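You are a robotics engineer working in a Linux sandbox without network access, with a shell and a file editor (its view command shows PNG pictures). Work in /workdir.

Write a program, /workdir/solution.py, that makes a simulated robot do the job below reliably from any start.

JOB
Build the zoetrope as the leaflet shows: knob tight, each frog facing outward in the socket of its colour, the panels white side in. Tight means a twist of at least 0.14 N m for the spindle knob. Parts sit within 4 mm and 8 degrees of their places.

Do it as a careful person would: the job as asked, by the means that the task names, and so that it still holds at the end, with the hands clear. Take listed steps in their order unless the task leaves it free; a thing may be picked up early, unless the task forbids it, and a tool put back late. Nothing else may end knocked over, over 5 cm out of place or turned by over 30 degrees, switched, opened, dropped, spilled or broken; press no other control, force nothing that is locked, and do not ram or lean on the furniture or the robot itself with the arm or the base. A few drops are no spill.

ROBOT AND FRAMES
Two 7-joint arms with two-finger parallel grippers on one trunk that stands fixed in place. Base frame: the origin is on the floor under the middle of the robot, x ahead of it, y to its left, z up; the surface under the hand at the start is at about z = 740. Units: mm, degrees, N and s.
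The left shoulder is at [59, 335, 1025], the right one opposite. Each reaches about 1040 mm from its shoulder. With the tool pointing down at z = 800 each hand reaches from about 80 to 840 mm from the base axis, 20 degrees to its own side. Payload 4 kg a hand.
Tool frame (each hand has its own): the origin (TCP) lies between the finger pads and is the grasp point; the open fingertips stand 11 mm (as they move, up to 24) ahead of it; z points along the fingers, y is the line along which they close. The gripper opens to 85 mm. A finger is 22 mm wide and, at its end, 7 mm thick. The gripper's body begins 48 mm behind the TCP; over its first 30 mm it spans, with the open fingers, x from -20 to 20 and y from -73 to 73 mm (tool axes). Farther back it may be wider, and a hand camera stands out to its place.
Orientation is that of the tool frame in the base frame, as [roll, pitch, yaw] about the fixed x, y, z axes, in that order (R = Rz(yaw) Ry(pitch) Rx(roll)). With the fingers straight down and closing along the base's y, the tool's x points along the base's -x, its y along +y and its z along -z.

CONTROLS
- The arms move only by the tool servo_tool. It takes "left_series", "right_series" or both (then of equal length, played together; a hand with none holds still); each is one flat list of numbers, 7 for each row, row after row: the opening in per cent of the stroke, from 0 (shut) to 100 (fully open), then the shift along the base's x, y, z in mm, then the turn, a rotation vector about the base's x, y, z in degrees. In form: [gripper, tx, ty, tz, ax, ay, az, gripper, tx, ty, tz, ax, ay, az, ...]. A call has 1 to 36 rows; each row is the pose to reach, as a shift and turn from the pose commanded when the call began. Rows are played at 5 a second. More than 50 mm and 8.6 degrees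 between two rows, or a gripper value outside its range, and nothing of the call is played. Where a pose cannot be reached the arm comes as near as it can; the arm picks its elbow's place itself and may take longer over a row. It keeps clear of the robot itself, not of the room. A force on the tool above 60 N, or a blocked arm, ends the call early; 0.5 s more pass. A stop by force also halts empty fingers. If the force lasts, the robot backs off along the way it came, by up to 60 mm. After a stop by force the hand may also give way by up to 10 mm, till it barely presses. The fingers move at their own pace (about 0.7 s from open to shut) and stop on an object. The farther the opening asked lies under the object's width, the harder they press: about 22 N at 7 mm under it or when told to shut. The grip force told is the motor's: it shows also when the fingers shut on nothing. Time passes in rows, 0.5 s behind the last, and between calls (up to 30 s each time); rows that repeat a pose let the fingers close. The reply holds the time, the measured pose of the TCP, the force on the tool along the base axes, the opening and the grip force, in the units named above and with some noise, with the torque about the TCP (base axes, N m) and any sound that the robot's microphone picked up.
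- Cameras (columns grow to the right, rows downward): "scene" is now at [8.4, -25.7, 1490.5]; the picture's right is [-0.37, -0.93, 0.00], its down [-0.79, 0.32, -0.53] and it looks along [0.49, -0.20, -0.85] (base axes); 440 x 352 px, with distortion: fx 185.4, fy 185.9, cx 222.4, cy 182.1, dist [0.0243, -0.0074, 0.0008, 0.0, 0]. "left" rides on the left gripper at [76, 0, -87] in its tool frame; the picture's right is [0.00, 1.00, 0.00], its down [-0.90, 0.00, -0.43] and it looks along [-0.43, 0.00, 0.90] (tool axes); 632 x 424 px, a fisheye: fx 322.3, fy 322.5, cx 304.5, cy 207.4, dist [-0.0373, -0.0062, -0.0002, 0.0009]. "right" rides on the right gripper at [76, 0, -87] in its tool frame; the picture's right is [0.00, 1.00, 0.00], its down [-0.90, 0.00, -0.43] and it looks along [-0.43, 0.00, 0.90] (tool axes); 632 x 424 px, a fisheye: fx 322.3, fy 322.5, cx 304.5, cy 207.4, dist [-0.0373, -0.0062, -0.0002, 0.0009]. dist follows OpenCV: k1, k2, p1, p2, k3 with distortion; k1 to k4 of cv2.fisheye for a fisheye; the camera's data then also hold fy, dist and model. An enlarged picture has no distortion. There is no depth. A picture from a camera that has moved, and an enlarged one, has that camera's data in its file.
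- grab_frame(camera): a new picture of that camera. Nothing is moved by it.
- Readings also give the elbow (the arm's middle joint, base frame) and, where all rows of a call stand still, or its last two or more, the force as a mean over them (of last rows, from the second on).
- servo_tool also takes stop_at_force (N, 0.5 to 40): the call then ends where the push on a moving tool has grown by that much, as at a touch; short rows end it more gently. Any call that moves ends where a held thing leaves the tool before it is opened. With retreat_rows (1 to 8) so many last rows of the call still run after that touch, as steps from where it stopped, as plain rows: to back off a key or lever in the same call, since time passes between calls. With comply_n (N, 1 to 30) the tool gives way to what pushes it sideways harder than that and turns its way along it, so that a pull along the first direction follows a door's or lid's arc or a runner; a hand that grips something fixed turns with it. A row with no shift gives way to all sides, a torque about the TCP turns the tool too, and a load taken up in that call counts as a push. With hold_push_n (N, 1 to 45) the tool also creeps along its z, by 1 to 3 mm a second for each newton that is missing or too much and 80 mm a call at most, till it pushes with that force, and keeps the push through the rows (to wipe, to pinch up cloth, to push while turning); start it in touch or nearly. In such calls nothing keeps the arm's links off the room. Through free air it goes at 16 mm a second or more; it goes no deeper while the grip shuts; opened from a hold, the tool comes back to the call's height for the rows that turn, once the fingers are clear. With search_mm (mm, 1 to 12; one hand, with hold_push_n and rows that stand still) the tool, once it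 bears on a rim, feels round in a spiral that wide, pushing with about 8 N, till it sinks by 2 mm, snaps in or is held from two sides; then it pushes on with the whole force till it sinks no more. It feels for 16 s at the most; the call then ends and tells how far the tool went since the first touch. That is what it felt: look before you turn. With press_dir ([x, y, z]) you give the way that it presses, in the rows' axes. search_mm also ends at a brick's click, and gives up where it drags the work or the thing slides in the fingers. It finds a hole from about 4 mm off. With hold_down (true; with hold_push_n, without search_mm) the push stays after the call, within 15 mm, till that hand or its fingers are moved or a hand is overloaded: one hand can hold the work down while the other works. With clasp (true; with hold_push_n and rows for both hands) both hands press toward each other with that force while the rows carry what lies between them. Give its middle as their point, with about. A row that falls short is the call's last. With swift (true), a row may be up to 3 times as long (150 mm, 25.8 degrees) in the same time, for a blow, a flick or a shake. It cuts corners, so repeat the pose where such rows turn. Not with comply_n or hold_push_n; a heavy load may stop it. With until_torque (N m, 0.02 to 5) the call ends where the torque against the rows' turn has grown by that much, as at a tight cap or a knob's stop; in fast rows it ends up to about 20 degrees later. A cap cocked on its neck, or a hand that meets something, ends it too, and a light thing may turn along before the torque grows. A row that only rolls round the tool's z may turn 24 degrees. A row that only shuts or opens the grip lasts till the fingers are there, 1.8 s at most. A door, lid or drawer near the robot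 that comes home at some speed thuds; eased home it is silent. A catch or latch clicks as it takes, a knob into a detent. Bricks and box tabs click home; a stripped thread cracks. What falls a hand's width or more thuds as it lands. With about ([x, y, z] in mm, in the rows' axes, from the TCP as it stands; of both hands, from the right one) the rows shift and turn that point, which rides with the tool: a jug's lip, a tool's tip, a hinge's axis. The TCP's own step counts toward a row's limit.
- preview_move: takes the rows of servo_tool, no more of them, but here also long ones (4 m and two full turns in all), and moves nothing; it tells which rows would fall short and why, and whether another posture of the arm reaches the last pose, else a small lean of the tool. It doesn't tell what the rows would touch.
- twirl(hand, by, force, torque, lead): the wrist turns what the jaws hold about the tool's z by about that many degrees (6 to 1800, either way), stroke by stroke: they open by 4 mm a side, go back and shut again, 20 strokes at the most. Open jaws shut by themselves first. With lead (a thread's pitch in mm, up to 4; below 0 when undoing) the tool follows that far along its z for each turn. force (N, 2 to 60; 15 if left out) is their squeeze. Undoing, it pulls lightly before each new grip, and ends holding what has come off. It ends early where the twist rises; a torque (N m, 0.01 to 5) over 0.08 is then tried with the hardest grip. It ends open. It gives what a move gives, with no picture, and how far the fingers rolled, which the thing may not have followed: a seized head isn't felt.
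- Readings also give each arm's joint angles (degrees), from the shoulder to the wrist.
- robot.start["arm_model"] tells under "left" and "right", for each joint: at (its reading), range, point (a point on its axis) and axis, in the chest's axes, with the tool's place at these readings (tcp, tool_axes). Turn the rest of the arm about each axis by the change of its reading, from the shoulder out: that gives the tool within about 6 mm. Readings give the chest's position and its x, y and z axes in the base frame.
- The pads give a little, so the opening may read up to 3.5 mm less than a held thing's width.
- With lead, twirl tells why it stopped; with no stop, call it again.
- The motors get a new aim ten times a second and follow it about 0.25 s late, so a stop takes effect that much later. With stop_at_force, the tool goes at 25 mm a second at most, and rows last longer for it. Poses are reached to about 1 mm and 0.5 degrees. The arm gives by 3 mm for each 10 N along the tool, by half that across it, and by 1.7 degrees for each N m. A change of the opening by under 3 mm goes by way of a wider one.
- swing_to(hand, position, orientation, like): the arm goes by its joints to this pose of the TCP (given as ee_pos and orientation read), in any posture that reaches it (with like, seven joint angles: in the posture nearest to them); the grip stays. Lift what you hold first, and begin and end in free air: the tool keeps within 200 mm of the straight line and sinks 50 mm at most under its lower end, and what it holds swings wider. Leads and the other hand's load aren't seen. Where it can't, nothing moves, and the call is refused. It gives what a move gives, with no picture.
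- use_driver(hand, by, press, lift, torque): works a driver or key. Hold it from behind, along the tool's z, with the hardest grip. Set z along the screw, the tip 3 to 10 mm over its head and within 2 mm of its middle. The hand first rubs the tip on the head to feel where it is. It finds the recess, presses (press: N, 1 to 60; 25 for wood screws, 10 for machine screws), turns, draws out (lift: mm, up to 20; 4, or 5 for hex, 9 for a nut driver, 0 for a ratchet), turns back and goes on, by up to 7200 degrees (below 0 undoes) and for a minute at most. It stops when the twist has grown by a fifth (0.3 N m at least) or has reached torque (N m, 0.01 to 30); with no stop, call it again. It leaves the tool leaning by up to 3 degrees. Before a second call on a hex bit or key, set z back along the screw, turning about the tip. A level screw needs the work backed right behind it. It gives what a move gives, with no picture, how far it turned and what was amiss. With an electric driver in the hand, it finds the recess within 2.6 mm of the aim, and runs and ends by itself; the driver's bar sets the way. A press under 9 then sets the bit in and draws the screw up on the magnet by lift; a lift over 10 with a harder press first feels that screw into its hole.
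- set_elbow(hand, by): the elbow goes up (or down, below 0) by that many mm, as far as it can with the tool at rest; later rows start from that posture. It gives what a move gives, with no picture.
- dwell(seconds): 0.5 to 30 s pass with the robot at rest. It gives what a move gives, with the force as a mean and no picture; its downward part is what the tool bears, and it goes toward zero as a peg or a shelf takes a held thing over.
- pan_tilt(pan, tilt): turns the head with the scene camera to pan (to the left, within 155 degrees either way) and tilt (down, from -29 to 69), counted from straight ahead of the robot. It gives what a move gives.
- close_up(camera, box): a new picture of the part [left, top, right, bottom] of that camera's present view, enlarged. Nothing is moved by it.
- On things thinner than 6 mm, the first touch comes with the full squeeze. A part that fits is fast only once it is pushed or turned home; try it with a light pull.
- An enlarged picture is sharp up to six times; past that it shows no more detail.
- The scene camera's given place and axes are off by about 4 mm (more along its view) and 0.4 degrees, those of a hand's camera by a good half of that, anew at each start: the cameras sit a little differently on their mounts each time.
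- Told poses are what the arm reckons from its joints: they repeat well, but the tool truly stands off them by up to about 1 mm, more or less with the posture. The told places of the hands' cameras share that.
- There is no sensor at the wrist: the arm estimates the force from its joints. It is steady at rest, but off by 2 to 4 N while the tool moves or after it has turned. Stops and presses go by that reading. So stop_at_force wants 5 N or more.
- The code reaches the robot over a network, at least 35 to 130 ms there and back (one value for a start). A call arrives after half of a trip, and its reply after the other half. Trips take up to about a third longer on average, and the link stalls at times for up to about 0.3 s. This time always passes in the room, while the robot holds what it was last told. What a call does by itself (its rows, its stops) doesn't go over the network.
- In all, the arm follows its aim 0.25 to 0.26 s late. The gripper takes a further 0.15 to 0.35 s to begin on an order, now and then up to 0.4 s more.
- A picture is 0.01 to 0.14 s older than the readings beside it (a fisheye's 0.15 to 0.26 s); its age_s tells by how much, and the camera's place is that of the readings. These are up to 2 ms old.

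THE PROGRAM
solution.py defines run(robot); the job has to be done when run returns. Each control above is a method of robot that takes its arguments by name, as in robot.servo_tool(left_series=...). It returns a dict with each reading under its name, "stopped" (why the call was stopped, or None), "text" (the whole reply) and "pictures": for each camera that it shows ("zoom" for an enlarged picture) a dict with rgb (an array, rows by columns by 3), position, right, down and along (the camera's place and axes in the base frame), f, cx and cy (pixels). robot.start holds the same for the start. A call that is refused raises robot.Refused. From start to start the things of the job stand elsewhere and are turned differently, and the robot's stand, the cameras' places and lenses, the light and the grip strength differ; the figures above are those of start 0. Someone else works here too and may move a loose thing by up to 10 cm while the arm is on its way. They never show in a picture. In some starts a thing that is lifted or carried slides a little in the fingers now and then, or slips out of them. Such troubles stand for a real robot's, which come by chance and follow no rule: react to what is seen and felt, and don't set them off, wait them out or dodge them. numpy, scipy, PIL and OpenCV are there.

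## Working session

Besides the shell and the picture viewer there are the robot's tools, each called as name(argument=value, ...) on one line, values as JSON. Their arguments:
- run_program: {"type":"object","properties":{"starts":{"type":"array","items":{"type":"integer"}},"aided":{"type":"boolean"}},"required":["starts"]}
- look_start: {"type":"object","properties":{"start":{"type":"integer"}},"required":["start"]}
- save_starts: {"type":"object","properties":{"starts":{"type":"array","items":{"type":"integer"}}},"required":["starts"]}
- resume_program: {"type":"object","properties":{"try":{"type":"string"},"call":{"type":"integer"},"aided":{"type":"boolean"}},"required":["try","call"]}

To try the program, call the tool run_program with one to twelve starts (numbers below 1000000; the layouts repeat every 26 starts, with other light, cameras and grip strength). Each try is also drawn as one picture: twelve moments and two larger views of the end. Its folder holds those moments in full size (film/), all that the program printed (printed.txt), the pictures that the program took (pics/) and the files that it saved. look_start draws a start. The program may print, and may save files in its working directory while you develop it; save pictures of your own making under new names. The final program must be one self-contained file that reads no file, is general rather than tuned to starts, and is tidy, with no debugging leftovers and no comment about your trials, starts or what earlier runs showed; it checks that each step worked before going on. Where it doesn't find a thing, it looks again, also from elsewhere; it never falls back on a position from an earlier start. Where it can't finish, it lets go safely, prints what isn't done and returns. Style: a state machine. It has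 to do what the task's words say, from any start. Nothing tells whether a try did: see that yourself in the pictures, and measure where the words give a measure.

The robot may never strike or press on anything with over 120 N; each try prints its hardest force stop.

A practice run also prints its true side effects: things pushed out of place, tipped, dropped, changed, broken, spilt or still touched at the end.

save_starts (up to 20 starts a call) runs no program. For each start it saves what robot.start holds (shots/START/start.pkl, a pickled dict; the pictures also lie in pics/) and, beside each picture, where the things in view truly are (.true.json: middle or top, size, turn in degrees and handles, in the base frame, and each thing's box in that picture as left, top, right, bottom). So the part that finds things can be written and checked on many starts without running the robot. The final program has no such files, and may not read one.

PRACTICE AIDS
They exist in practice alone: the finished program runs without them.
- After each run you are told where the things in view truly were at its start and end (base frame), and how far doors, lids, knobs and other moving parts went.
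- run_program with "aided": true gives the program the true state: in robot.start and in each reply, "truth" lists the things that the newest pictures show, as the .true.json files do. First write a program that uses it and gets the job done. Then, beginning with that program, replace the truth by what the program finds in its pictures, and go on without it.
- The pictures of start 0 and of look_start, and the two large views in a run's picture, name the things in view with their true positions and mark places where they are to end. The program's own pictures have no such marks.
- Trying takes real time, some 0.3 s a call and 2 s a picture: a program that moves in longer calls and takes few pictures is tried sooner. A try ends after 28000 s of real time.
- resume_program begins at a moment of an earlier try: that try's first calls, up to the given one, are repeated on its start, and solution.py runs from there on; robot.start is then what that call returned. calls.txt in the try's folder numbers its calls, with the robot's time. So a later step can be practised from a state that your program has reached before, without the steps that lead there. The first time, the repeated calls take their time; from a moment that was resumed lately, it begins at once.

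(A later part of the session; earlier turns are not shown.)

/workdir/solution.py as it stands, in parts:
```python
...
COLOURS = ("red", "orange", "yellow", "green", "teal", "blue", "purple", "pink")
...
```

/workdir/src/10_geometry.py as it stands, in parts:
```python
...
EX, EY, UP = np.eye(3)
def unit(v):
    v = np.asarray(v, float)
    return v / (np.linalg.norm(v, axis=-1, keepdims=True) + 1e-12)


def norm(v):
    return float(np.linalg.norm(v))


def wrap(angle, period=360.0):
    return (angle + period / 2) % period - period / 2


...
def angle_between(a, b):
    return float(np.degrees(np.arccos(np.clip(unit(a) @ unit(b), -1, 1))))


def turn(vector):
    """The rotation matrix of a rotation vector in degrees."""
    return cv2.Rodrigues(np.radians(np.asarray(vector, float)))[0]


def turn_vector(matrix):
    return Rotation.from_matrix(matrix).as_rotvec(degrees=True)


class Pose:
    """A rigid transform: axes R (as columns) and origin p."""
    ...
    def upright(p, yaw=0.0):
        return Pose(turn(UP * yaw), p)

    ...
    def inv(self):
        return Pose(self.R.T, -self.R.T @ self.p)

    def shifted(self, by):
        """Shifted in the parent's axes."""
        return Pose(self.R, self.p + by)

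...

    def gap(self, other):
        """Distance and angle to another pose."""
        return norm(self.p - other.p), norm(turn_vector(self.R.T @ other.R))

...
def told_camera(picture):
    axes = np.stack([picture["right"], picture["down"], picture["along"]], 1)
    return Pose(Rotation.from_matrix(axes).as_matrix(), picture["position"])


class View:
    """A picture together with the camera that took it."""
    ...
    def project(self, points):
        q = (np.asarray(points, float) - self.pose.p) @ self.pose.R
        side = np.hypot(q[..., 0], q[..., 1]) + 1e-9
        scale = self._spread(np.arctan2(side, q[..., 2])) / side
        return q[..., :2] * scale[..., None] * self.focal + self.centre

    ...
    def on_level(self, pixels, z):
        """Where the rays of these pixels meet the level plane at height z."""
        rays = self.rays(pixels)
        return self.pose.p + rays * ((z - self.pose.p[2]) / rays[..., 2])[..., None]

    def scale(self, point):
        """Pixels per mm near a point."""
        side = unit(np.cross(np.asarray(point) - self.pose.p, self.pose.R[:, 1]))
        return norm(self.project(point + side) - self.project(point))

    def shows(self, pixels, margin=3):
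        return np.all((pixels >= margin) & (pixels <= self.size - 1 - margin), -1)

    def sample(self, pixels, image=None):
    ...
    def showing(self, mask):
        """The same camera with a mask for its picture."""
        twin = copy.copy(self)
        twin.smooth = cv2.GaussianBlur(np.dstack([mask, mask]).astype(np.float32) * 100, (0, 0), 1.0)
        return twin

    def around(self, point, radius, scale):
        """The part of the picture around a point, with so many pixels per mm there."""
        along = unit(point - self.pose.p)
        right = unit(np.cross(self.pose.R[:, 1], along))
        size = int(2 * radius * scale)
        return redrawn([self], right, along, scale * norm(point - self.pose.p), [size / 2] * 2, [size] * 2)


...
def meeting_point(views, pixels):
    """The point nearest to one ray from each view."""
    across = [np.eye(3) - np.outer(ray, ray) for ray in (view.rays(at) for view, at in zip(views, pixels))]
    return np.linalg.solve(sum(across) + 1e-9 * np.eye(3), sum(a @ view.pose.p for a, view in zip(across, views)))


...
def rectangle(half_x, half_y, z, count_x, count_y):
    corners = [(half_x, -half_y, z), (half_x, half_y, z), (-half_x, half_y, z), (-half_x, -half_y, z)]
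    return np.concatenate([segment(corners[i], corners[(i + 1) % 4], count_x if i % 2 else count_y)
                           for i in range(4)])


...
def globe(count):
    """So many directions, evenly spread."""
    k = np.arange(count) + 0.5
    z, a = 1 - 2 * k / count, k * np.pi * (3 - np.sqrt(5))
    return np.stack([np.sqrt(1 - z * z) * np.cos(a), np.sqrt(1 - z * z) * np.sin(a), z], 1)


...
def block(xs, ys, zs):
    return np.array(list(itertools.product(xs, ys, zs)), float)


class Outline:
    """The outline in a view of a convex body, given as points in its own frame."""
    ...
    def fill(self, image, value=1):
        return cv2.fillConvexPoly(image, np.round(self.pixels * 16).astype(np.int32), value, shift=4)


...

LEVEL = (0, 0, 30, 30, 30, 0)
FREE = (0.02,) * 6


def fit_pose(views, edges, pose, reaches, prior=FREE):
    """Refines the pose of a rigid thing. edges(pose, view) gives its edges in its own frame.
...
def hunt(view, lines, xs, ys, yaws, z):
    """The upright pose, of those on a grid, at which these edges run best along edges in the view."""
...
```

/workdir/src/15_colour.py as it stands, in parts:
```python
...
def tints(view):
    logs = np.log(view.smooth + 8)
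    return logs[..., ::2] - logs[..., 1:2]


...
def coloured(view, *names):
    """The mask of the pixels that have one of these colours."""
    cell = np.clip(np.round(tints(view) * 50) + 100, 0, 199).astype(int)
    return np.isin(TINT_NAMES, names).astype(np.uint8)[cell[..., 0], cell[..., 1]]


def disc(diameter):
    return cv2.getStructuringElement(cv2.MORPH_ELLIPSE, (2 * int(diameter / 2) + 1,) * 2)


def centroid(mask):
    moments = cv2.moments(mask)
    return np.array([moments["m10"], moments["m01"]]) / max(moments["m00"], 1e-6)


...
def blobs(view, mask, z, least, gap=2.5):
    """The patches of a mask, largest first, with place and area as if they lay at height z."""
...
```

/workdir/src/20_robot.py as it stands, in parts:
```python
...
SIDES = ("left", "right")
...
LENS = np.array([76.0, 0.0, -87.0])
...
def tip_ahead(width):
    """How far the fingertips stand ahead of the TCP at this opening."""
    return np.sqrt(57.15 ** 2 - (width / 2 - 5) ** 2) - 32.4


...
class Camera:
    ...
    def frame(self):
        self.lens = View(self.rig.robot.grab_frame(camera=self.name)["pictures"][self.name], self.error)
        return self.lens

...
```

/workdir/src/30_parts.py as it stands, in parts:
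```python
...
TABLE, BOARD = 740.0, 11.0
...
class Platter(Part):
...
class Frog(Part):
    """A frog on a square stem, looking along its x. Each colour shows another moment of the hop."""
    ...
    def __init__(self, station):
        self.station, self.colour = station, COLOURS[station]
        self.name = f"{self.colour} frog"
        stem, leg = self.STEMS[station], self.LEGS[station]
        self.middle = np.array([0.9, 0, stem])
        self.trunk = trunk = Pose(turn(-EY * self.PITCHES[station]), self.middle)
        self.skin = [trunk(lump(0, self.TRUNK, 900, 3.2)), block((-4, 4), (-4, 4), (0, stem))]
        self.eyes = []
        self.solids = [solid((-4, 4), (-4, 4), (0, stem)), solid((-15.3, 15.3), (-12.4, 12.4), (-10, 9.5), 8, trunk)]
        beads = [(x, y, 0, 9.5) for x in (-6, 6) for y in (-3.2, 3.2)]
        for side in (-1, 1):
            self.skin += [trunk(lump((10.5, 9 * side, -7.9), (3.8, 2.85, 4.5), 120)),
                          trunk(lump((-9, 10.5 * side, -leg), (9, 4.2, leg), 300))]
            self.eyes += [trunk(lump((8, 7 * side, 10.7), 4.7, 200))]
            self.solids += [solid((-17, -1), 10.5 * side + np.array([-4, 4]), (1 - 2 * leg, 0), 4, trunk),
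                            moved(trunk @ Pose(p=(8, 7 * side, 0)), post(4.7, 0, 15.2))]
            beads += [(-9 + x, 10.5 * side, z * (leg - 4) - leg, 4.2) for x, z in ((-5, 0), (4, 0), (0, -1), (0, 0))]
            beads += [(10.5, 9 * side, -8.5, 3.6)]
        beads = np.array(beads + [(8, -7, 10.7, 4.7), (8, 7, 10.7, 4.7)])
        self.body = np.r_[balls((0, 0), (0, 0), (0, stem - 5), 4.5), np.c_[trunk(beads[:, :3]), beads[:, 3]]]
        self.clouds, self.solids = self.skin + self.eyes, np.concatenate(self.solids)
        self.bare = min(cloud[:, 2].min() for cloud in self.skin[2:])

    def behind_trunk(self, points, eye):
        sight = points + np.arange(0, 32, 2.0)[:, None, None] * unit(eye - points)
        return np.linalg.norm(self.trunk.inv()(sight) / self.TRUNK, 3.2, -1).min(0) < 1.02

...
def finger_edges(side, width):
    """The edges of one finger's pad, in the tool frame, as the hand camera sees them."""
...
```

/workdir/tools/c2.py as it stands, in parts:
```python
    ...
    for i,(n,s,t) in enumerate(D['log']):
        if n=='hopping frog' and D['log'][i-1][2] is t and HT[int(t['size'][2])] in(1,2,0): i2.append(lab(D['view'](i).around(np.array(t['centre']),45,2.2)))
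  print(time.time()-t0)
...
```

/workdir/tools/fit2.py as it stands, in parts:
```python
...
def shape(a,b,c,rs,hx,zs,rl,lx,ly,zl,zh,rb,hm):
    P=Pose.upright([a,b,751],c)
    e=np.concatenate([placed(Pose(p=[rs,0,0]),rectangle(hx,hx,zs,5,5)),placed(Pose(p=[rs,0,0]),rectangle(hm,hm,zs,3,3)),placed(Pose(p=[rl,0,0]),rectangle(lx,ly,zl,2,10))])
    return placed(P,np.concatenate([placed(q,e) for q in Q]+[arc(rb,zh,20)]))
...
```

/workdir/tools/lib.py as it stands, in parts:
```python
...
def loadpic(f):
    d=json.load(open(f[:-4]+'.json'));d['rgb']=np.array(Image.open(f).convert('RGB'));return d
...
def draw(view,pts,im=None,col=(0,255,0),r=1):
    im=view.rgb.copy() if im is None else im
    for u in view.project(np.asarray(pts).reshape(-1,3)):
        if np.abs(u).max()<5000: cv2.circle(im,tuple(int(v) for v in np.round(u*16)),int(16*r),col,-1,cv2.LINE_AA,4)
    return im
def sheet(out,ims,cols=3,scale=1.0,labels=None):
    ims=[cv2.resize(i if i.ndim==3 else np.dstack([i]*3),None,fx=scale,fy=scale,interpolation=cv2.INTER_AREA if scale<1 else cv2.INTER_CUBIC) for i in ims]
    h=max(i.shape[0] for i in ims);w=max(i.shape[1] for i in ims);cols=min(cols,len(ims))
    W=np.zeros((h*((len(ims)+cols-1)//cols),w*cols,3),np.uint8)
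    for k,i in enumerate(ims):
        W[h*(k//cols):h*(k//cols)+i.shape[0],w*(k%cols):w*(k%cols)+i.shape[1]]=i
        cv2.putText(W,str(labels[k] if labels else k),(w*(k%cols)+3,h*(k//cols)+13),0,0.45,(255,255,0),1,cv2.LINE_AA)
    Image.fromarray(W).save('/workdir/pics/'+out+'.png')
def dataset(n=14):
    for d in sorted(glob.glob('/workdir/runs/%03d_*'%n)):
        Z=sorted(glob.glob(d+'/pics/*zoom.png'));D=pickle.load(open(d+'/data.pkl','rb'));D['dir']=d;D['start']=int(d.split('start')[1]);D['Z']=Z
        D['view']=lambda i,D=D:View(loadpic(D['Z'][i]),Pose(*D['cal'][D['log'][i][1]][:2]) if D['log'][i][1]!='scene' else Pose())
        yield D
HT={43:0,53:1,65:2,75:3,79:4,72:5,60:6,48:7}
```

View /workdir/pics/a.png

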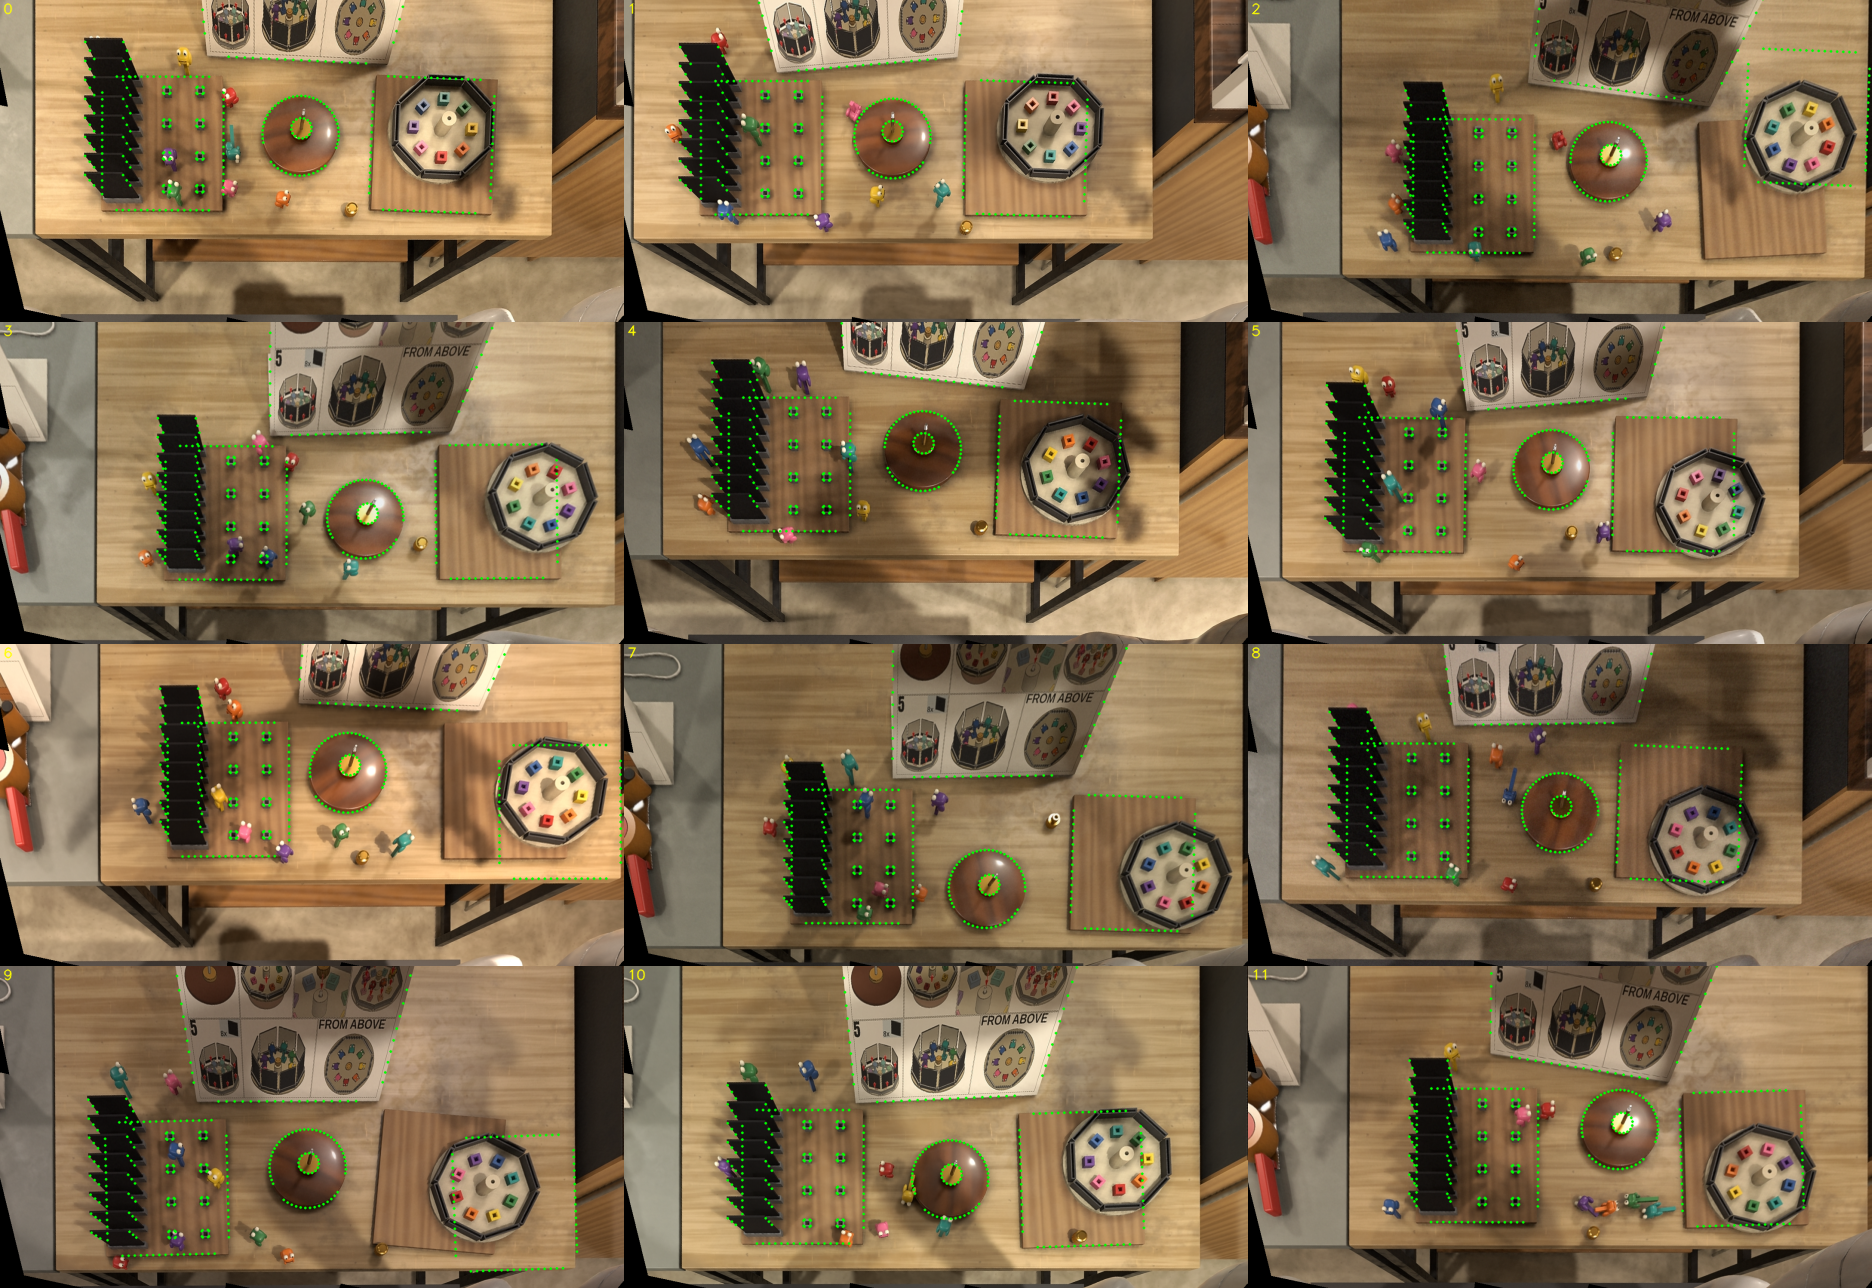

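```bash
cd /workdir && cat > src/40_vision.py <<'E'
# --------------------------------------------------------------------------
# Finding things in pictures
# --------------------------------------------------------------------------

Fit = namedtuple("Fit", "pose merit")


def mount_error(view, tool, width):
    """The hand camera's offset from its told place, from how it sees the open fingers."""
    view.pose = view.told
    edges = np.concatenate([finger_edges(side, width) for side in (-1, 1)])
    tip, inner = tip_ahead(width), width / 2
    outline = np.array([(11, 6.5, -6), (11, 6.5, -10), (9.7, 4.5, -1.65), (9.7, 2, -1.65), (4, 0, 0), (-2, 0, 0),
                        (-11, 0, -8), (-11, 0, -14), (-11, 0, -20)]) + (0, inner, tip)
    core = np.array([4.0, inner, tip - 18])
    shifts = np.array(list(itertools.product(np.arange(-6, 6.1, 0.75), repeat=3)))
    brightness = np.log(view.smooth.sum(2) + 30)
    contrast = 0
    for side in (-1, 1):
        at = view.project(tool(outline * (1, side, 1) + shifts[:, None]))
        inward = 2.5 * unit(view.project(tool(core * (1, side, 1) + shifts[:, None])) - at)
        step = view.sample(at - inward, brightness) - view.sample(at + inward, brightness)
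        contrast = contrast + np.clip(step, -0.5, 0.8).sum(1)
    start = tool @ Pose(p=shifts[np.argmax(contrast)])
    seen, share = fit_pose([view], lambda *_: edges, start, (1.2, 0.8, 0.6), (0.01, 0.01, 0.01, 0.5, 0.5, 0.5))
    return Fit(view.told.inv() @ tool @ seen.inv() @ view.told, share)


def find_fixture(view, thing, xs, ys, yaws):
    """Where on the table, within these ranges, a thing that stands flat is."""
    pose = hunt(view, thing.lines, np.arange(*xs, 5.0), np.arange(*ys, 5.0), yaws, TABLE)
    return Fit(*fit_pose([view], thing.edges, pose, (5, 3, 1.5), LEVEL if len(yaws) > 1 else ROUND))


def wood_like(view, sample, others):
    """The mask of pixels whose tint is nearer to that at the sample points than to those at the others."""
    tint = cv2.GaussianBlur(tints(view), (0, 0), 2.0)
    known = [np.median(view.sample(view.project(points), tint), 0) for points in [sample, *others]] + [(0, 0)]
    return np.argmin([np.linalg.norm(tint - value, axis=2) for value in known], 0) == 0


def find_platter(view, height, near=None):
    """The rough pose of a platter that stands level at this height, from the ring of coloured sockets."""
    masks = [coloured(view, colour) for colour in COLOURS]
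    tops = np.array([socket(rectangle(8.3, 8.3, 11, 2, 2)[:, 0]) for socket in Platter.SOCKETS])
    seeds = [] if near is None else [(np.r_[near[:2], height], np.zeros(3))]
    for mask, top in zip(masks, tops):
        seeds += [(blob.place, top.mean(0)) for blob in blobs(view, mask, height + top[0, 2], 60)[:8]]
    if not seeds:
        return Fit(None, 0.0)
    places, anchors = np.array(seeds).transpose(1, 0, 2)
    blur = 1.5 * view.scale(places[0])
    masks = [cv2.GaussianBlur(mask.astype(np.float32), (0, 0), min(blur, 8.0)) for mask in masks]
    best = Fit(None, 0.0)
    for yaw in np.arange(0, 360, 1.5):
        spin = Pose.upright((0, 0, 0), yaw)
        centres = places - spin(anchors)
        merit = np.mean([view.sample(at, mask) * view.shows(at) for mask, at in zip(
            masks, view.project(centres[None, :, None] + spin(tops)[:, None]))], (0, 2))
        if merit.max() > best.merit:
            best = Fit(spin.shifted(centres[merit.argmax()]), merit.max())
    return best


class Sighting:
    """A frog in one view: what speaks, pixel by pixel, for its skin and for its eyes."""

    RADIUS, COARSE = 72.0, 0.6

    def __init__(self, view, frog, point):
        self.frog = frog
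        self.scale = float(np.clip(view.scale(point), 1.5, 3.0))
        self.view = view = view.around(point, self.RADIUS, self.scale)
        own = cv2.morphologyEx(coloured(view, *frog.tints), cv2.MORPH_OPEN, disc(1.2 * self.scale))
        count, labels, stats, centres = cv2.connectedComponentsWithStats(cv2.dilate(own, disc(4 * self.scale)))
        off = np.linalg.norm(centres - view.centre, axis=1) / self.scale
        weight = stats[:, cv2.CC_STAT_AREA] * np.exp(-(off / 35) ** 2) * (np.arange(count) > 0)
        self.mask = own * (labels == weight.argmax())
        self.area = self.mask.sum() / self.scale ** 2
        self.centre = centroid(self.mask)

        pallor = view.smooth.min(2)
        pale = pallor > 1.25 * cv2.morphologyEx(pallor, cv2.MORPH_OPEN, disc(13 * self.scale)) + 12
        pale &= coloured(view, "plain") > 0
        filled = cv2.morphologyEx(self.mask, cv2.MORPH_CLOSE, disc(3 * self.scale))
        unknown = (pale | (filled > 0) | (coloured(view, *COLOURS) > 0) | (view.smooth.max(2) < 30))
        self.evidence = np.dstack([np.zeros(pale.shape), np.where(self.mask, 1.0, np.where(unknown, -0.2, -1.0)),
                                   np.where(pale, 1.5, np.where(self.mask, -1.0, -0.4))]).astype(np.float32)

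    def sketch_merits(self, turns, places):
        """How well the frog's balls cover the evidence at each of many poses."""
        body, shrink = self.frog.body, self.COARSE / self.scale
        evidence = cv2.resize(self.evidence, None, fx=shrink, fy=shrink, interpolation=cv2.INTER_AREA)
        centres = body[:, :3] @ turns.transpose(0, 2, 1) + places[:, None]
        pixels = np.round(((self.view.project(centres) + 0.5) * shrink - 0.5) * 16).astype(int).tolist()
        radii = np.round((body[:, 3] * self.COARSE - 0.3) * 16).astype(int).tolist()
        orders = np.argsort(-(centres @ self.view.pose.R[:, 2] - 0.5 * body[:, 3]), 1).tolist()
        merits = []
        for at, order in zip(pixels, orders):
            sketch = np.zeros(evidence.shape[:2] + (1,), np.uint8)
            for k in order:
                cv2.circle(sketch, at[k], radii[k], 1 + (k >= len(body) - 2), -1, cv2.LINE_8, 4)
            merits.append(np.take_along_axis(evidence, sketch, 2).sum())
        return np.array(merits) / self.COARSE ** 2 / (self.area + 100)

    def merit(self, pose):
        """How well the frog at this pose covers the evidence; about 1 at best."""
        frog, view = self.frog, self.view
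        image = np.zeros(self.mask.shape + (1,), np.uint8)
        for cloud in frog.skin:
            Outline(cloud, pose, view).fill(image)
        eyes = np.concatenate(frog.eyes)
        for pixel in view.project(pose(eyes[~frog.behind_trunk(eyes, pose.inv()(view.pose.p))])):
            cv2.circle(image, np.round(pixel).astype(int).tolist(), round(0.6 * self.scale), 2, -1)
        return np.take_along_axis(self.evidence, image, 2).sum() / (self.mask.sum() + (image == 2).sum() + 1.0)


def refine_frog(sightings, pose, reaches, prior):
    """Fits a frog to the outline of its colour, then to the edges in the pictures."""
    frog = sightings[0].frog
    pose, _ = fit_pose([seen.view.showing(seen.mask) for seen in sightings], frog.skin_edges, pose, reaches, prior)
    pose, _ = fit_pose([seen.view for seen in sightings], frog.edges, pose, (1.5, 0.8), prior)
    return Fit(pose, np.mean([seen.merit(pose) for seen in sightings]))


STANDING_TURNS = np.array([turn(UP * yaw) for yaw in range(0, 360, 10)])
FALLEN_TURNS = np.array([turn(unit(np.cross(UP, axis)) * angle_between(UP, axis)) @ turn(UP * roll)
                         for axis in globe(130) if axis[2] < 0.85 for roll in range(0, 360, 30)])


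def find_frog(views, frog, point, ground=None):
    """The pose of a frog seen near a point. With one view only, it is taken to rest on the ground."""
    sightings = [seen for seen in (Sighting(view, frog, point) for view in views) if seen.area > 60]
    if len(sightings) < (1 if ground else 2):
        return Fit(None, 0.0)
    weights = frog.body[:-2, 3] ** 2
    middle = weights @ frog.body[:-2, :3] / weights.sum()

    def best_of(turns, count, prior):
        if len(sightings) > 1:
            centres = meeting_point([seen.view for seen in sightings], [seen.centre for seen in sightings])
        else:
            heights = ((middle - frog.body[:, :3]) @ turns[:, 2].T + frog.body[:, 3:]).max(0)
            centres = sightings[0].view.on_level(sightings[0].centre, ground + heights)
        places = centres - turns @ middle
        merits = sum(seen.sketch_merits(turns, places) for seen in sightings)
        starts = []
        for k in np.argsort(-merits)[:20 * count]:
            pose = Pose(turns[k], places[k])
            if len(starts) < count and all(pose.gap(other)[1] > 38 for other in starts):
                starts.append(pose)
        return max((refine_frog(sightings, pose, (6, 4, 2.5), prior) for pose in starts), key=lambda fit: fit.merit)

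    standing = best_of(STANDING_TURNS, 3, STANDING if len(sightings) > 1 else LEVEL)
    if standing.merit > 0.8:
        return standing
    fallen = best_of(FALLEN_TURNS, 6, FREE if len(sightings) > 1 else STIFF)
    return fallen if fallen.merit > standing.merit + 0.05 else standing
E
python3 - <<'E'
p='/workdir/src/10_geometry.py';s=open(p).read()
s=s.replace('''LEVEL = (0, 0, 30, 30, 30, 0)
FREE = (0.02,) * 6
''','''ROUND = (0, 0, 30, 30, 30, 30)
LEVEL = (0, 0, 30, 30, 30, 0)
STANDING = (0, 0, 0.1, 30, 30, 0)
STIFF = (0.3, 0.3, 0.3, 0.1, 0.1, 0.1)
FREE = (0.02,) * 6
''')
open(p,'w').write(s)
p='/workdir/src/30_parts.py';s=open(p).read()
s=s.replace('''        self.name = f"{self.colour} frog"
''','''        self.name = f"{self.colour} frog"
        self.tints = ("yellow", "brass") if self.colour == "yellow" else (self.colour,)
''')
open(p,'w').write(s)
E
cd tools; cat > f1.py <<'E'
from lib import *
F=[Frog(k) for k in range(8)];ims=[];lb=[];E=[]
print([round(f.bare,1) for f in F])
for D in dataset():
    for i,(n,s,t) in enumerate(D['log']):
        if n=='hopping frog' and D['log'][i-1][2] is t:
            f=F[HT[int(t['size'][2])]];vs=[D['view'](i-1),D['view'](i)];c=np.array(t['centre'],float);t0=time.time()
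            p,m=find_frog(vs,f,c+[0,0,8]);dt=time.time()-t0
            if p is None: print(D['start'],f.name,'none');continue
            e=np.r_[p([0,0,t['size'][2]/2])-c,wrap(p.yaw-t['yaw']+90),p.tilt-t['tilt']]
            bad=m<.8 or t['tilt']>3 or abs(e[:3]).max()>2 or abs(e[3])>3
            if bad: print(D['start'],f.name,'m%.2f'%m,e.round(1),t['tilt'],'%.1fs'%dt)
            else: E.append(np.r_[e,m,dt])
            if bad:
              for v in vs:
                w=v.around(c,45,2.2);ims.append(draw(w,p(f.edges(p,w)[:,0]),r=.8));lb.append('%d %.2f'%(D['start'],m))
E=np.array(E);print(len(E),E.mean(0),E.std(0))
sheet('a',ims[:64],8,labels=lb)
E
python3 f1.py
```

```text
[np.float64(13.6), np.float64(17.5), np.float64(25.8), np.float64(36.7), np.float64(43.1), np.float64(37.7), np.float64(27.9), np.float64(19.6)]
27 purple frog m1.00 [-2.3  0.5  0.   0.1  0. ] 0 0.5s
27 teal frog m0.95 [ -0.7   0.6  -0.8 109.2   0.7] 92 1.6s
30 teal frog m0.90 [-1.3 -0.4  2.1 -0.4  0. ] 0 0.5s
30 purple frog m1.00 [-0.9  2.7 -1.1  0.2  0. ] 0 0.6s
30 yellow frog m0.93 [-0.6  2.3 -2.  -0.   0. ] 0 0.5s
31 red frog m0.92 [  1.4   0.1  -1.6 179.1   4.5] 157 1.4s
36 teal frog m0.95 [ 3.6 -0.2  5.8 -0.1  0. ] 0 0.5s
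36 green frog m0.94 [ 3.7 -0.2  5.8  0.3  0. ] 0 0.5s
36 red frog m1.03 [ 3.2 -0.2  3.5 -0.4  0. ] 0 0.6s
36 blue frog m1.00 [ 3.7  2.4  5.1 -0.5  0. ] 0 0.5s
38 green frog m0.93 [ 0.2  0.   2.  -0.5  0. ] 0 0.5s
40 purple frog m0.88 [ 4.1  0.7  5.9 -0.8  0. ] 0 0.5s
40 orange frog m0.94 [2.3 3.3 6.  0.3 0. ] 0 0.6s
41 teal frog m0.82 [-0.8 -2.3  1.3 -0.6  0. ] 0 0.5s
41 green frog m0.92 [-0.1 -2.1  0.7 -0.1  0. ] 0 0.5s
41 yellow frog m0.97 [-2.9 -0.6 -1.4  0.6  0. ] 0 0.5s
42 orange frog m0.96 [-0.1 -2.5 -0.1 -0.3  0. ] 0 0.6s
42 red frog m0.83 [2.2 5.3 7.  1.9 0. ] 0 0.6s
42 yellow frog m0.84 [2.  6.  6.2 1.8 0. ] 0 0.5s
42 teal frog m0.85 [3.2 4.7 6.1 1.9 0. ] 0 0.5s
42 green frog m0.84 [5.2 2.1 7.8 1.1 0. ] 0 0.7s
42 blue frog m0.83 [4.8 3.6 7.6 1.3 0. ] 0 0.5s
44 blue frog m0.90 [  -0.3    0.8    0.8 -178.9    0.4] 111 1.6s
46 red frog m-4.53 [  18.1   52.3  189.  -172.6   48.7] 0 1.5s
46 purple frog m1.00 [ 2.4 -0.8 -0.4 -0.   0. ] 0 0.5s
49 yellow frog m0.78 [  0.5  -1.4  -4.3 -58.1  11.6] 97 1.4s
49 purple frog m0.91 [ 0.6  2.3 -0.5 -0.1  0. ] 0 0.5s
49 blue frog m0.95 [-0.5  2.2  0.2 -0.2  0. ] 0 0.5s
50 teal frog m0.89 [  1.6  -0.9   4.2 -39.8   9.7] 78 1.4s
50 green frog m0.83 [  1.    1.2  -8.1 166.5   5.6] 99 1.7s
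50 orange frog m0.92 [   1.2    0.2    0.7 -164.1   -0.6] 93 1.7s
50 purple frog m0.90 [  1.7   1.5  -0.3 -12.7   1.3] 74 2.1s
50 blue frog m0.92 [ 1.1  0.5 -2.7  0.2  0. ] 0 0.6s
50 yellow frog m0.94 [ 2.7  1.3 -2.5  0.2  0. ] 0 0.6s
50 [ 0.01 -0.01 -0.19  0.08  0.    0.95  0.49] [1.01 0.83 0.8  0.36 0.   0.03 0.04]
```

```bash
cd /workdir/tools; cat > c3.py <<'E'
from lib import *
for D in dataset():
    fs=sorted(glob.glob(D['dir']+'/pics/*_right.png')+glob.glob(D['dir']+'/pics/*_left.png'))
    for side in SIDES:
        out=[]
        for f in fs:
            if side not in f: continue
            v=View(loadpic(f))
            mount=Pose(np.array([[0,-.9018,-.4321],[1,0,0],[0,-.4321,.9018]]),LENS)
            if '000_' in f:
                st=pickle.load(open('/workdir/shots/0/start.pkl','rb'));tp=Pose(Rotation.from_euler('xyz',st[side+'_orientation'],degrees=True).as_matrix(),st[side+'_ee_pos']);M=tp.inv()@told_camera(st['pictures'][side])
            e,sh=mount_error(v,v.told@M.inv(),85.);out.append('%.2f %s'%(sh,' '.join('%5.2f'%a for a in np.r_[e.p,turn_vector(e.R)])))
        print(D['start'],side[0],' | '.join(out))
E
python3 c3.py
```

```text
27 l 0.96 -0.13  1.96 -1.21 -0.14  0.01 -0.09 | 0.97  0.11  1.90 -1.13 -0.17 -0.08 -0.03 | 0.97  0.60  1.71 -1.15 -0.30 -0.24  0.14
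27 r 1.00 -0.17  1.58 -0.17  0.13  0.13 -0.06 | 0.97 -0.12  1.51 -0.15  0.10  0.11 -0.02 | 1.00 -0.24  1.55 -0.13  0.13  0.17 -0.05
30 l 1.00 -1.02  2.65  1.84 -0.15  0.24 -0.12 | 0.99 -0.94  2.68  1.85 -0.12  0.21 -0.11 | 0.99 -1.08  2.95  1.74  0.06  0.26 -0.14
30 r 0.99  1.32 -0.53  2.90  0.09  0.28 -0.19 | 0.95  1.24 -0.49  2.88  0.11  0.28 -0.22 | 1.00  1.18 -0.40  2.86  0.17  0.32 -0.24
31 l 1.00  1.42  0.53  3.49 -0.02  0.20 -0.23 | 0.99  1.41  0.58  3.46  0.02  0.20 -0.26 | 1.00  1.38  0.63  3.46  0.06  0.21 -0.25
31 r 0.96 -0.04  0.03 -0.07 -0.07  0.19  0.11 | 0.96  0.02  0.16 -0.17  0.02  0.12  0.08 | 0.99  0.18  0.26 -0.18  0.09  0.09  0.14
36 l 0.99  0.36 -0.06  2.15 -0.12  0.04  0.05 | 1.00  0.47 -0.00  2.12 -0.07 -0.01  0.08 | 1.00  0.40  0.13  2.09  0.02  0.02  0.06
36 r 0.58  3.33 -1.08 -2.15  0.23 -0.34 -0.04 | 0.91 -0.16 -0.54  4.38 -0.04  0.02 -0.12 | 0.99 -0.06 -0.45  4.33  0.02 -0.00 -0.10
38 l 0.89  1.08  2.01 -3.99  0.03  0.15 -0.10 | 1.00  0.76  1.85 -3.93 -0.04  0.24 -0.21 | 0.99  0.63  2.08 -3.95  0.10  0.31 -0.25
38 r 0.99 -1.08 -1.66 -3.69  0.37  0.61 -0.24 | 0.95 -0.49 -2.10 -3.54  0.10  0.37 -0.07 | 0.92 -0.13 -2.04 -3.60  0.15  0.22 -0.03
40 l 0.99 -3.21  0.93  1.72 -0.11  0.00 -0.46 | 0.99 -3.18  1.01  1.73 -0.06  0.00 -0.43 | 0.97 -3.33  1.15  1.67  0.05  0.06 -0.45
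40 r 0.53  3.78 -2.55 -6.13 -0.11 -0.59  0.01 | 1.00 -0.61 -1.81 -0.17 -0.37  0.35  0.03 | 1.00 -0.29 -1.62 -0.23 -0.24  0.24  0.12
41 l 0.95 -1.00  2.09 -2.40 -0.02  0.07 -0.04 | 0.99 -1.38  2.04 -2.39 -0.05  0.21 -0.13 | 0.97 -1.62  2.27 -2.43  0.10  0.29 -0.18
41 r 1.00  2.99 -0.10 -1.60 -0.14 -0.04 -0.10 | 0.59 -0.69 -0.58 -8.15  0.16  0.53 -0.06 | 0.97  2.75  0.07 -1.66 -0.02  0.04 -0.15
42 l 0.96 -0.05 -0.33  3.62 -0.17  0.13  0.07 | 0.99  0.40 -0.06  3.55  0.01 -0.05  0.19 | 1.00  0.29 -0.06  3.50  0.02  0.00  0.17
42 r 0.97  0.53  0.89  1.11 -0.11 -0.00 -0.14 | 0.62 -3.05  0.24 -5.21  0.03  0.45 -0.15 | 1.00  0.81  0.95  1.11 -0.06 -0.14 -0.10
44 l 1.00 -0.03  2.11  1.53 -0.14  0.04 -0.16 | 1.00  0.11  2.10  1.55 -0.14 -0.04 -0.15 | 1.00 -0.26  2.38  1.46  0.04  0.11 -0.24
44 r 0.97  0.83  1.28  5.13  0.08  0.18  0.10 | 1.00  0.31  0.85  5.16 -0.22  0.37 -0.05 | 0.99  0.54  1.30  5.09  0.10  0.30  0.02
46 l 1.00 -1.02  0.74 -0.71 -0.23  0.27 -0.32 | 1.00 -1.12  0.72 -0.70 -0.24  0.31 -0.35 | 0.96 -1.08  0.79 -0.70 -0.20  0.31 -0.33
46 r 0.93  3.51  1.41  3.99  0.23  0.04 -0.17 | 0.99  3.70  1.38  4.09  0.22 -0.06 -0.12 | 1.00  3.61  1.27  4.05  0.17 -0.02 -0.17
49 l 0.97  0.41  2.94 -2.06 -0.00  0.24 -0.08 | 0.97  0.36  3.03 -2.08  0.05  0.25 -0.09 | 0.99  0.35  3.13 -2.10  0.12  0.27 -0.09
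49 r 0.97  2.38 -1.09  3.45  0.07  0.08 -0.32 | 0.97  2.24 -0.88  3.38  0.21  0.12 -0.36 | 1.00  2.26 -0.90  3.41  0.20  0.12 -0.36
50 l 0.50  0.18 -1.20  5.91  0.30  0.27 -0.24 | 0.99  1.46  0.42  4.85 -0.12  0.15 -0.18 | 1.00  1.42  0.50  4.84 -0.06  0.18 -0.18
50 r 0.66  0.94  0.38  1.99 -0.35 -0.21 -0.21 | 0.99 -0.91  1.32  4.57 -0.10  0.16 -0.20 | 0.99 -0.98  1.30  4.55 -0.10  0.19 -0.21
```

View /workdir/pics/a.png

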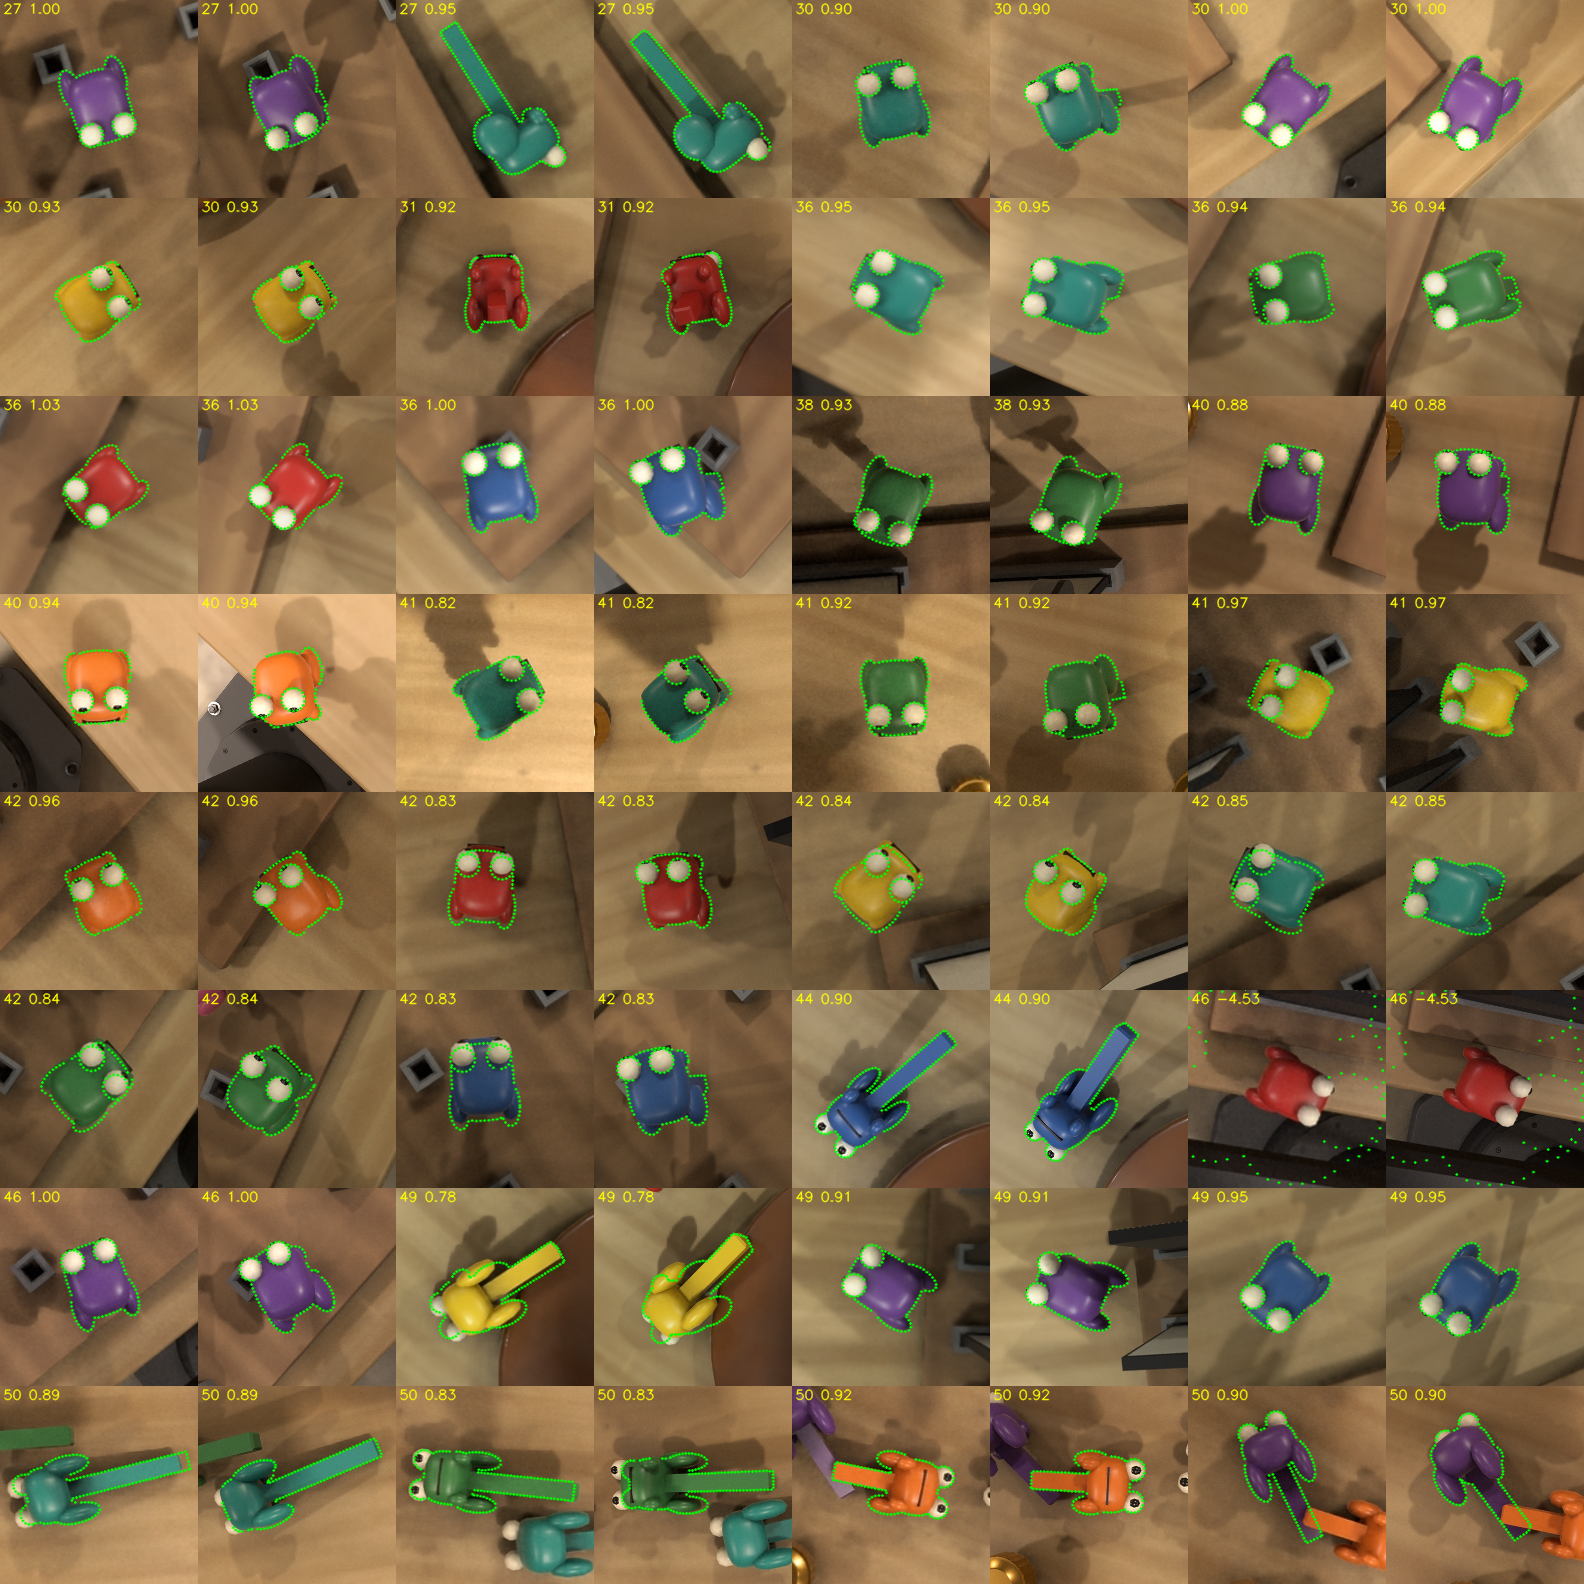

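```bash
cd /workdir && python3 - <<'E'
p='/workdir/src/40_vision.py';s=open(p).read()
s=s.replace('''    shifts = np.array(list(itertools.product(np.arange(-6, 6.1, 0.75), repeat=3)))
''','''    shifts = block(*[np.arange(-7.5, 7.6, 0.75)] * 3)
''')
s=s.replace('''np.clip(step, -0.5, 0.8).sum(1)
    start = tool @ Pose(p=shifts[np.argmax(contrast)])
    seen, share = fit_pose([view], lambda *_: edges, start, (1.2, 0.8, 0.6), (0.01, 0.01, 0.01, 0.5, 0.5, 0.5))
''','''np.minimum(abs(step), 0.4).sum(1)
    starts = distinct((tool @ Pose(p=shift) for shift in shifts[np.argsort(-contrast)]), 12, 2.0, 1.0)
    prior = (0.01, 0.01, 0.01, 0.6, 0.6, 0.6)
    seen, share = best_fit(fit_pose([view], lambda *_: edges, start, (1.2, 0.8, 0.6), prior) for start in starts)
''')
s=s.replace('''def mount_error''','''def best_fit(fits):
    return Fit(*max(fits, key=lambda fit: fit[1], default=(None, 0.0)))


def distinct(poses, count, distance, angle):
    """The first so many poses that differ from each other by this distance or this angle."""
    chosen = []
    for pose in poses:
        if all(np.greater(pose.gap(other), (distance, angle)).any() for other in chosen):
            chosen.append(pose)
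        if len(chosen) == count:
            break
    return chosen


def mount_error''')
s=s.replace('''        starts = []
        for k in np.argsort(-merits)[:20 * count]:
            pose = Pose(turns[k], places[k])
            if len(starts) < count and all(pose.gap(other)[1] > 38 for other in starts):
                starts.append(pose)
        return max((refine_frog(sightings, pose, (6, 4, 2.5), prior) for pose in starts), key=lambda fit: fit.merit)
''','''        starts = distinct((Pose(turns[k], places[k]) for k in np.argsort(-merits)), count, np.inf, 38)
        return best_fit(refine_frog(sightings, pose, (6, 4, 2.5), prior) for pose in starts)
''')
s=s.replace('''    fallen = best_of(FALLEN_TURNS, 6, FREE if len(sightings) > 1 else STIFF)
''','''    prior = FREE if len(sightings) > 1 else STIFF
    fallen = best_of(FALLEN_TURNS, 6, prior)
    for angle in (22, 12):
        starts = [fallen.pose.swung(axis * angle, middle) for axis in (EX, -EX, EY, -EY, UP, -UP)]
        fallen = best_fit([fallen] + [refine_frog(sightings, pose, (4, 3, 2), prior) for pose in starts])
''')
open(p,'w').write(s)
p='/workdir/src/10_geometry.py';s=open(p).read()
s=s.replace('''    def gap(self''','''    def swung(self, vector, pivot):
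        """Turned about a point, both given in its own frame."""
        return self @ Pose(turn(vector), pivot) @ Pose(p=-pivot)

    def gap(self''')
open(p,'w').write(s)
p='/workdir/tools/c3.py';s=open(p).read()
s=s.replace("out.append('%.2f %s'%(sh,' '.join('%5.2f'%a for a in np.r_[e.p,turn_vector(e.R)])))","out.append('%.2f %.1f'%(sh,e.p[2]));D['cal'][side]=(e.R,e.p,sh)")
s=s.replace("print(D['start'],side[0],' | '.join(out))","print(D['start'],side[0],' | '.join(out),end='   ' if side=='left' else '\\n')\n    pickle.dump({k:D[k] for k in('log','cal','truth')},open(D['dir']+'/data.pkl','wb'))")
open(p,'w').write(s)
E
cd tools; python3 c3.py; sed -i 's/abs(e\[:3\]).max()>2 /abs(e[:3]).max()>3 /' f1.py; python3 f1.py
```

```text
27 l 0.96 -1.2 | 0.99 -1.1 | 0.99 -1.2   27 r 1.00 -0.2 | 0.97 -0.1 | 1.00 -0.1
30 l 1.00 1.8 | 0.99 1.9 | 0.99 1.7   30 r 0.99 2.9 | 0.96 2.9 | 1.00 2.9
31 l 1.00 3.5 | 0.99 3.5 | 1.00 3.5   31 r 0.97 -0.1 | 0.96 -0.2 | 0.99 -0.2
36 l 0.99 2.2 | 1.00 2.1 | 1.00 2.1   36 r 0.97 4.5 | 0.91 4.4 | 0.99 4.3
38 l 0.91 -4.0 | 0.99 -3.9 | 0.99 -3.9   38 r 0.99 -3.7 | 0.93 -3.5 | 0.92 -3.6
40 l 0.99 1.7 | 0.99 1.7 | 0.97 1.7   40 r 0.93 -0.3 | 0.99 -0.2 | 1.00 -0.2
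41 l 0.95 -2.4 | 0.99 -2.4 | 0.97 -2.4   41 r 1.00 -1.6 | 0.91 -1.7 | 0.99 -1.7
42 l 0.96 3.6 | 0.99 3.6 | 1.00 3.5   42 r 0.97 1.1 | 0.92 1.1 | 1.00 1.1
44 l 1.00 1.5 | 0.99 1.5 | 1.00 1.5   44 r 0.97 5.1 | 1.00 5.2 | 0.99 5.1
46 l 1.00 -0.7 | 1.00 -0.7 | 0.96 -0.7   46 r 0.97 4.1 | 0.99 4.1 | 1.00 4.1
49 l 0.97 -2.1 | 0.97 -2.1 | 0.99 -2.1   49 r 0.97 3.5 | 0.97 3.4 | 1.00 3.4
50 l 0.96 4.8 | 1.00 4.8 | 1.00 4.8   50 r 0.97 4.6 | 0.99 4.6 | 0.99 4.5
[np.float64(13.6), np.float64(17.5), np.float64(25.8), np.float64(36.7), np.float64(43.1), np.float64(37.7), np.float64(27.9), np.float64(19.6)]
27 teal frog m0.95 [ -1.3   0.1  -1.4 108.9  -0. ] 92 2.7s
31 red frog m0.92 [  1.2  -0.1  -1.3 179.6   4.9] 157 2.5s
44 blue frog m0.91 [  -0.8    0.3    0.2 -178.9    0.2] 111 2.6s
46 red frog m0.73 [ -1.7  -7.8 -47.8 165.1 124.6] 0 2.2s
49 yellow frog m0.83 [  -0.    -0.7    0.7 -144.     1.1] 97 2.6s
50 teal frog m0.92 [ 0.1  0.5 -1.  -4.8  0.6] 78 2.8s
50 green frog m0.92 [  -0.1    0.1   -1.6 -179.5   -1.2] 99 2.4s
50 orange frog m0.91 [  -0.    -0.6   -1.  -156.9   -0.7] 93 2.0s
50 purple frog m0.89 [  0.6   0.5  -1.8 -12.3   0.6] 74 2.5s
75 [-0.28 -0.24 -0.39  0.11  0.    0.95  0.5 ] [0.94 0.94 0.89 0.37 0.   0.03 0.04]
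```

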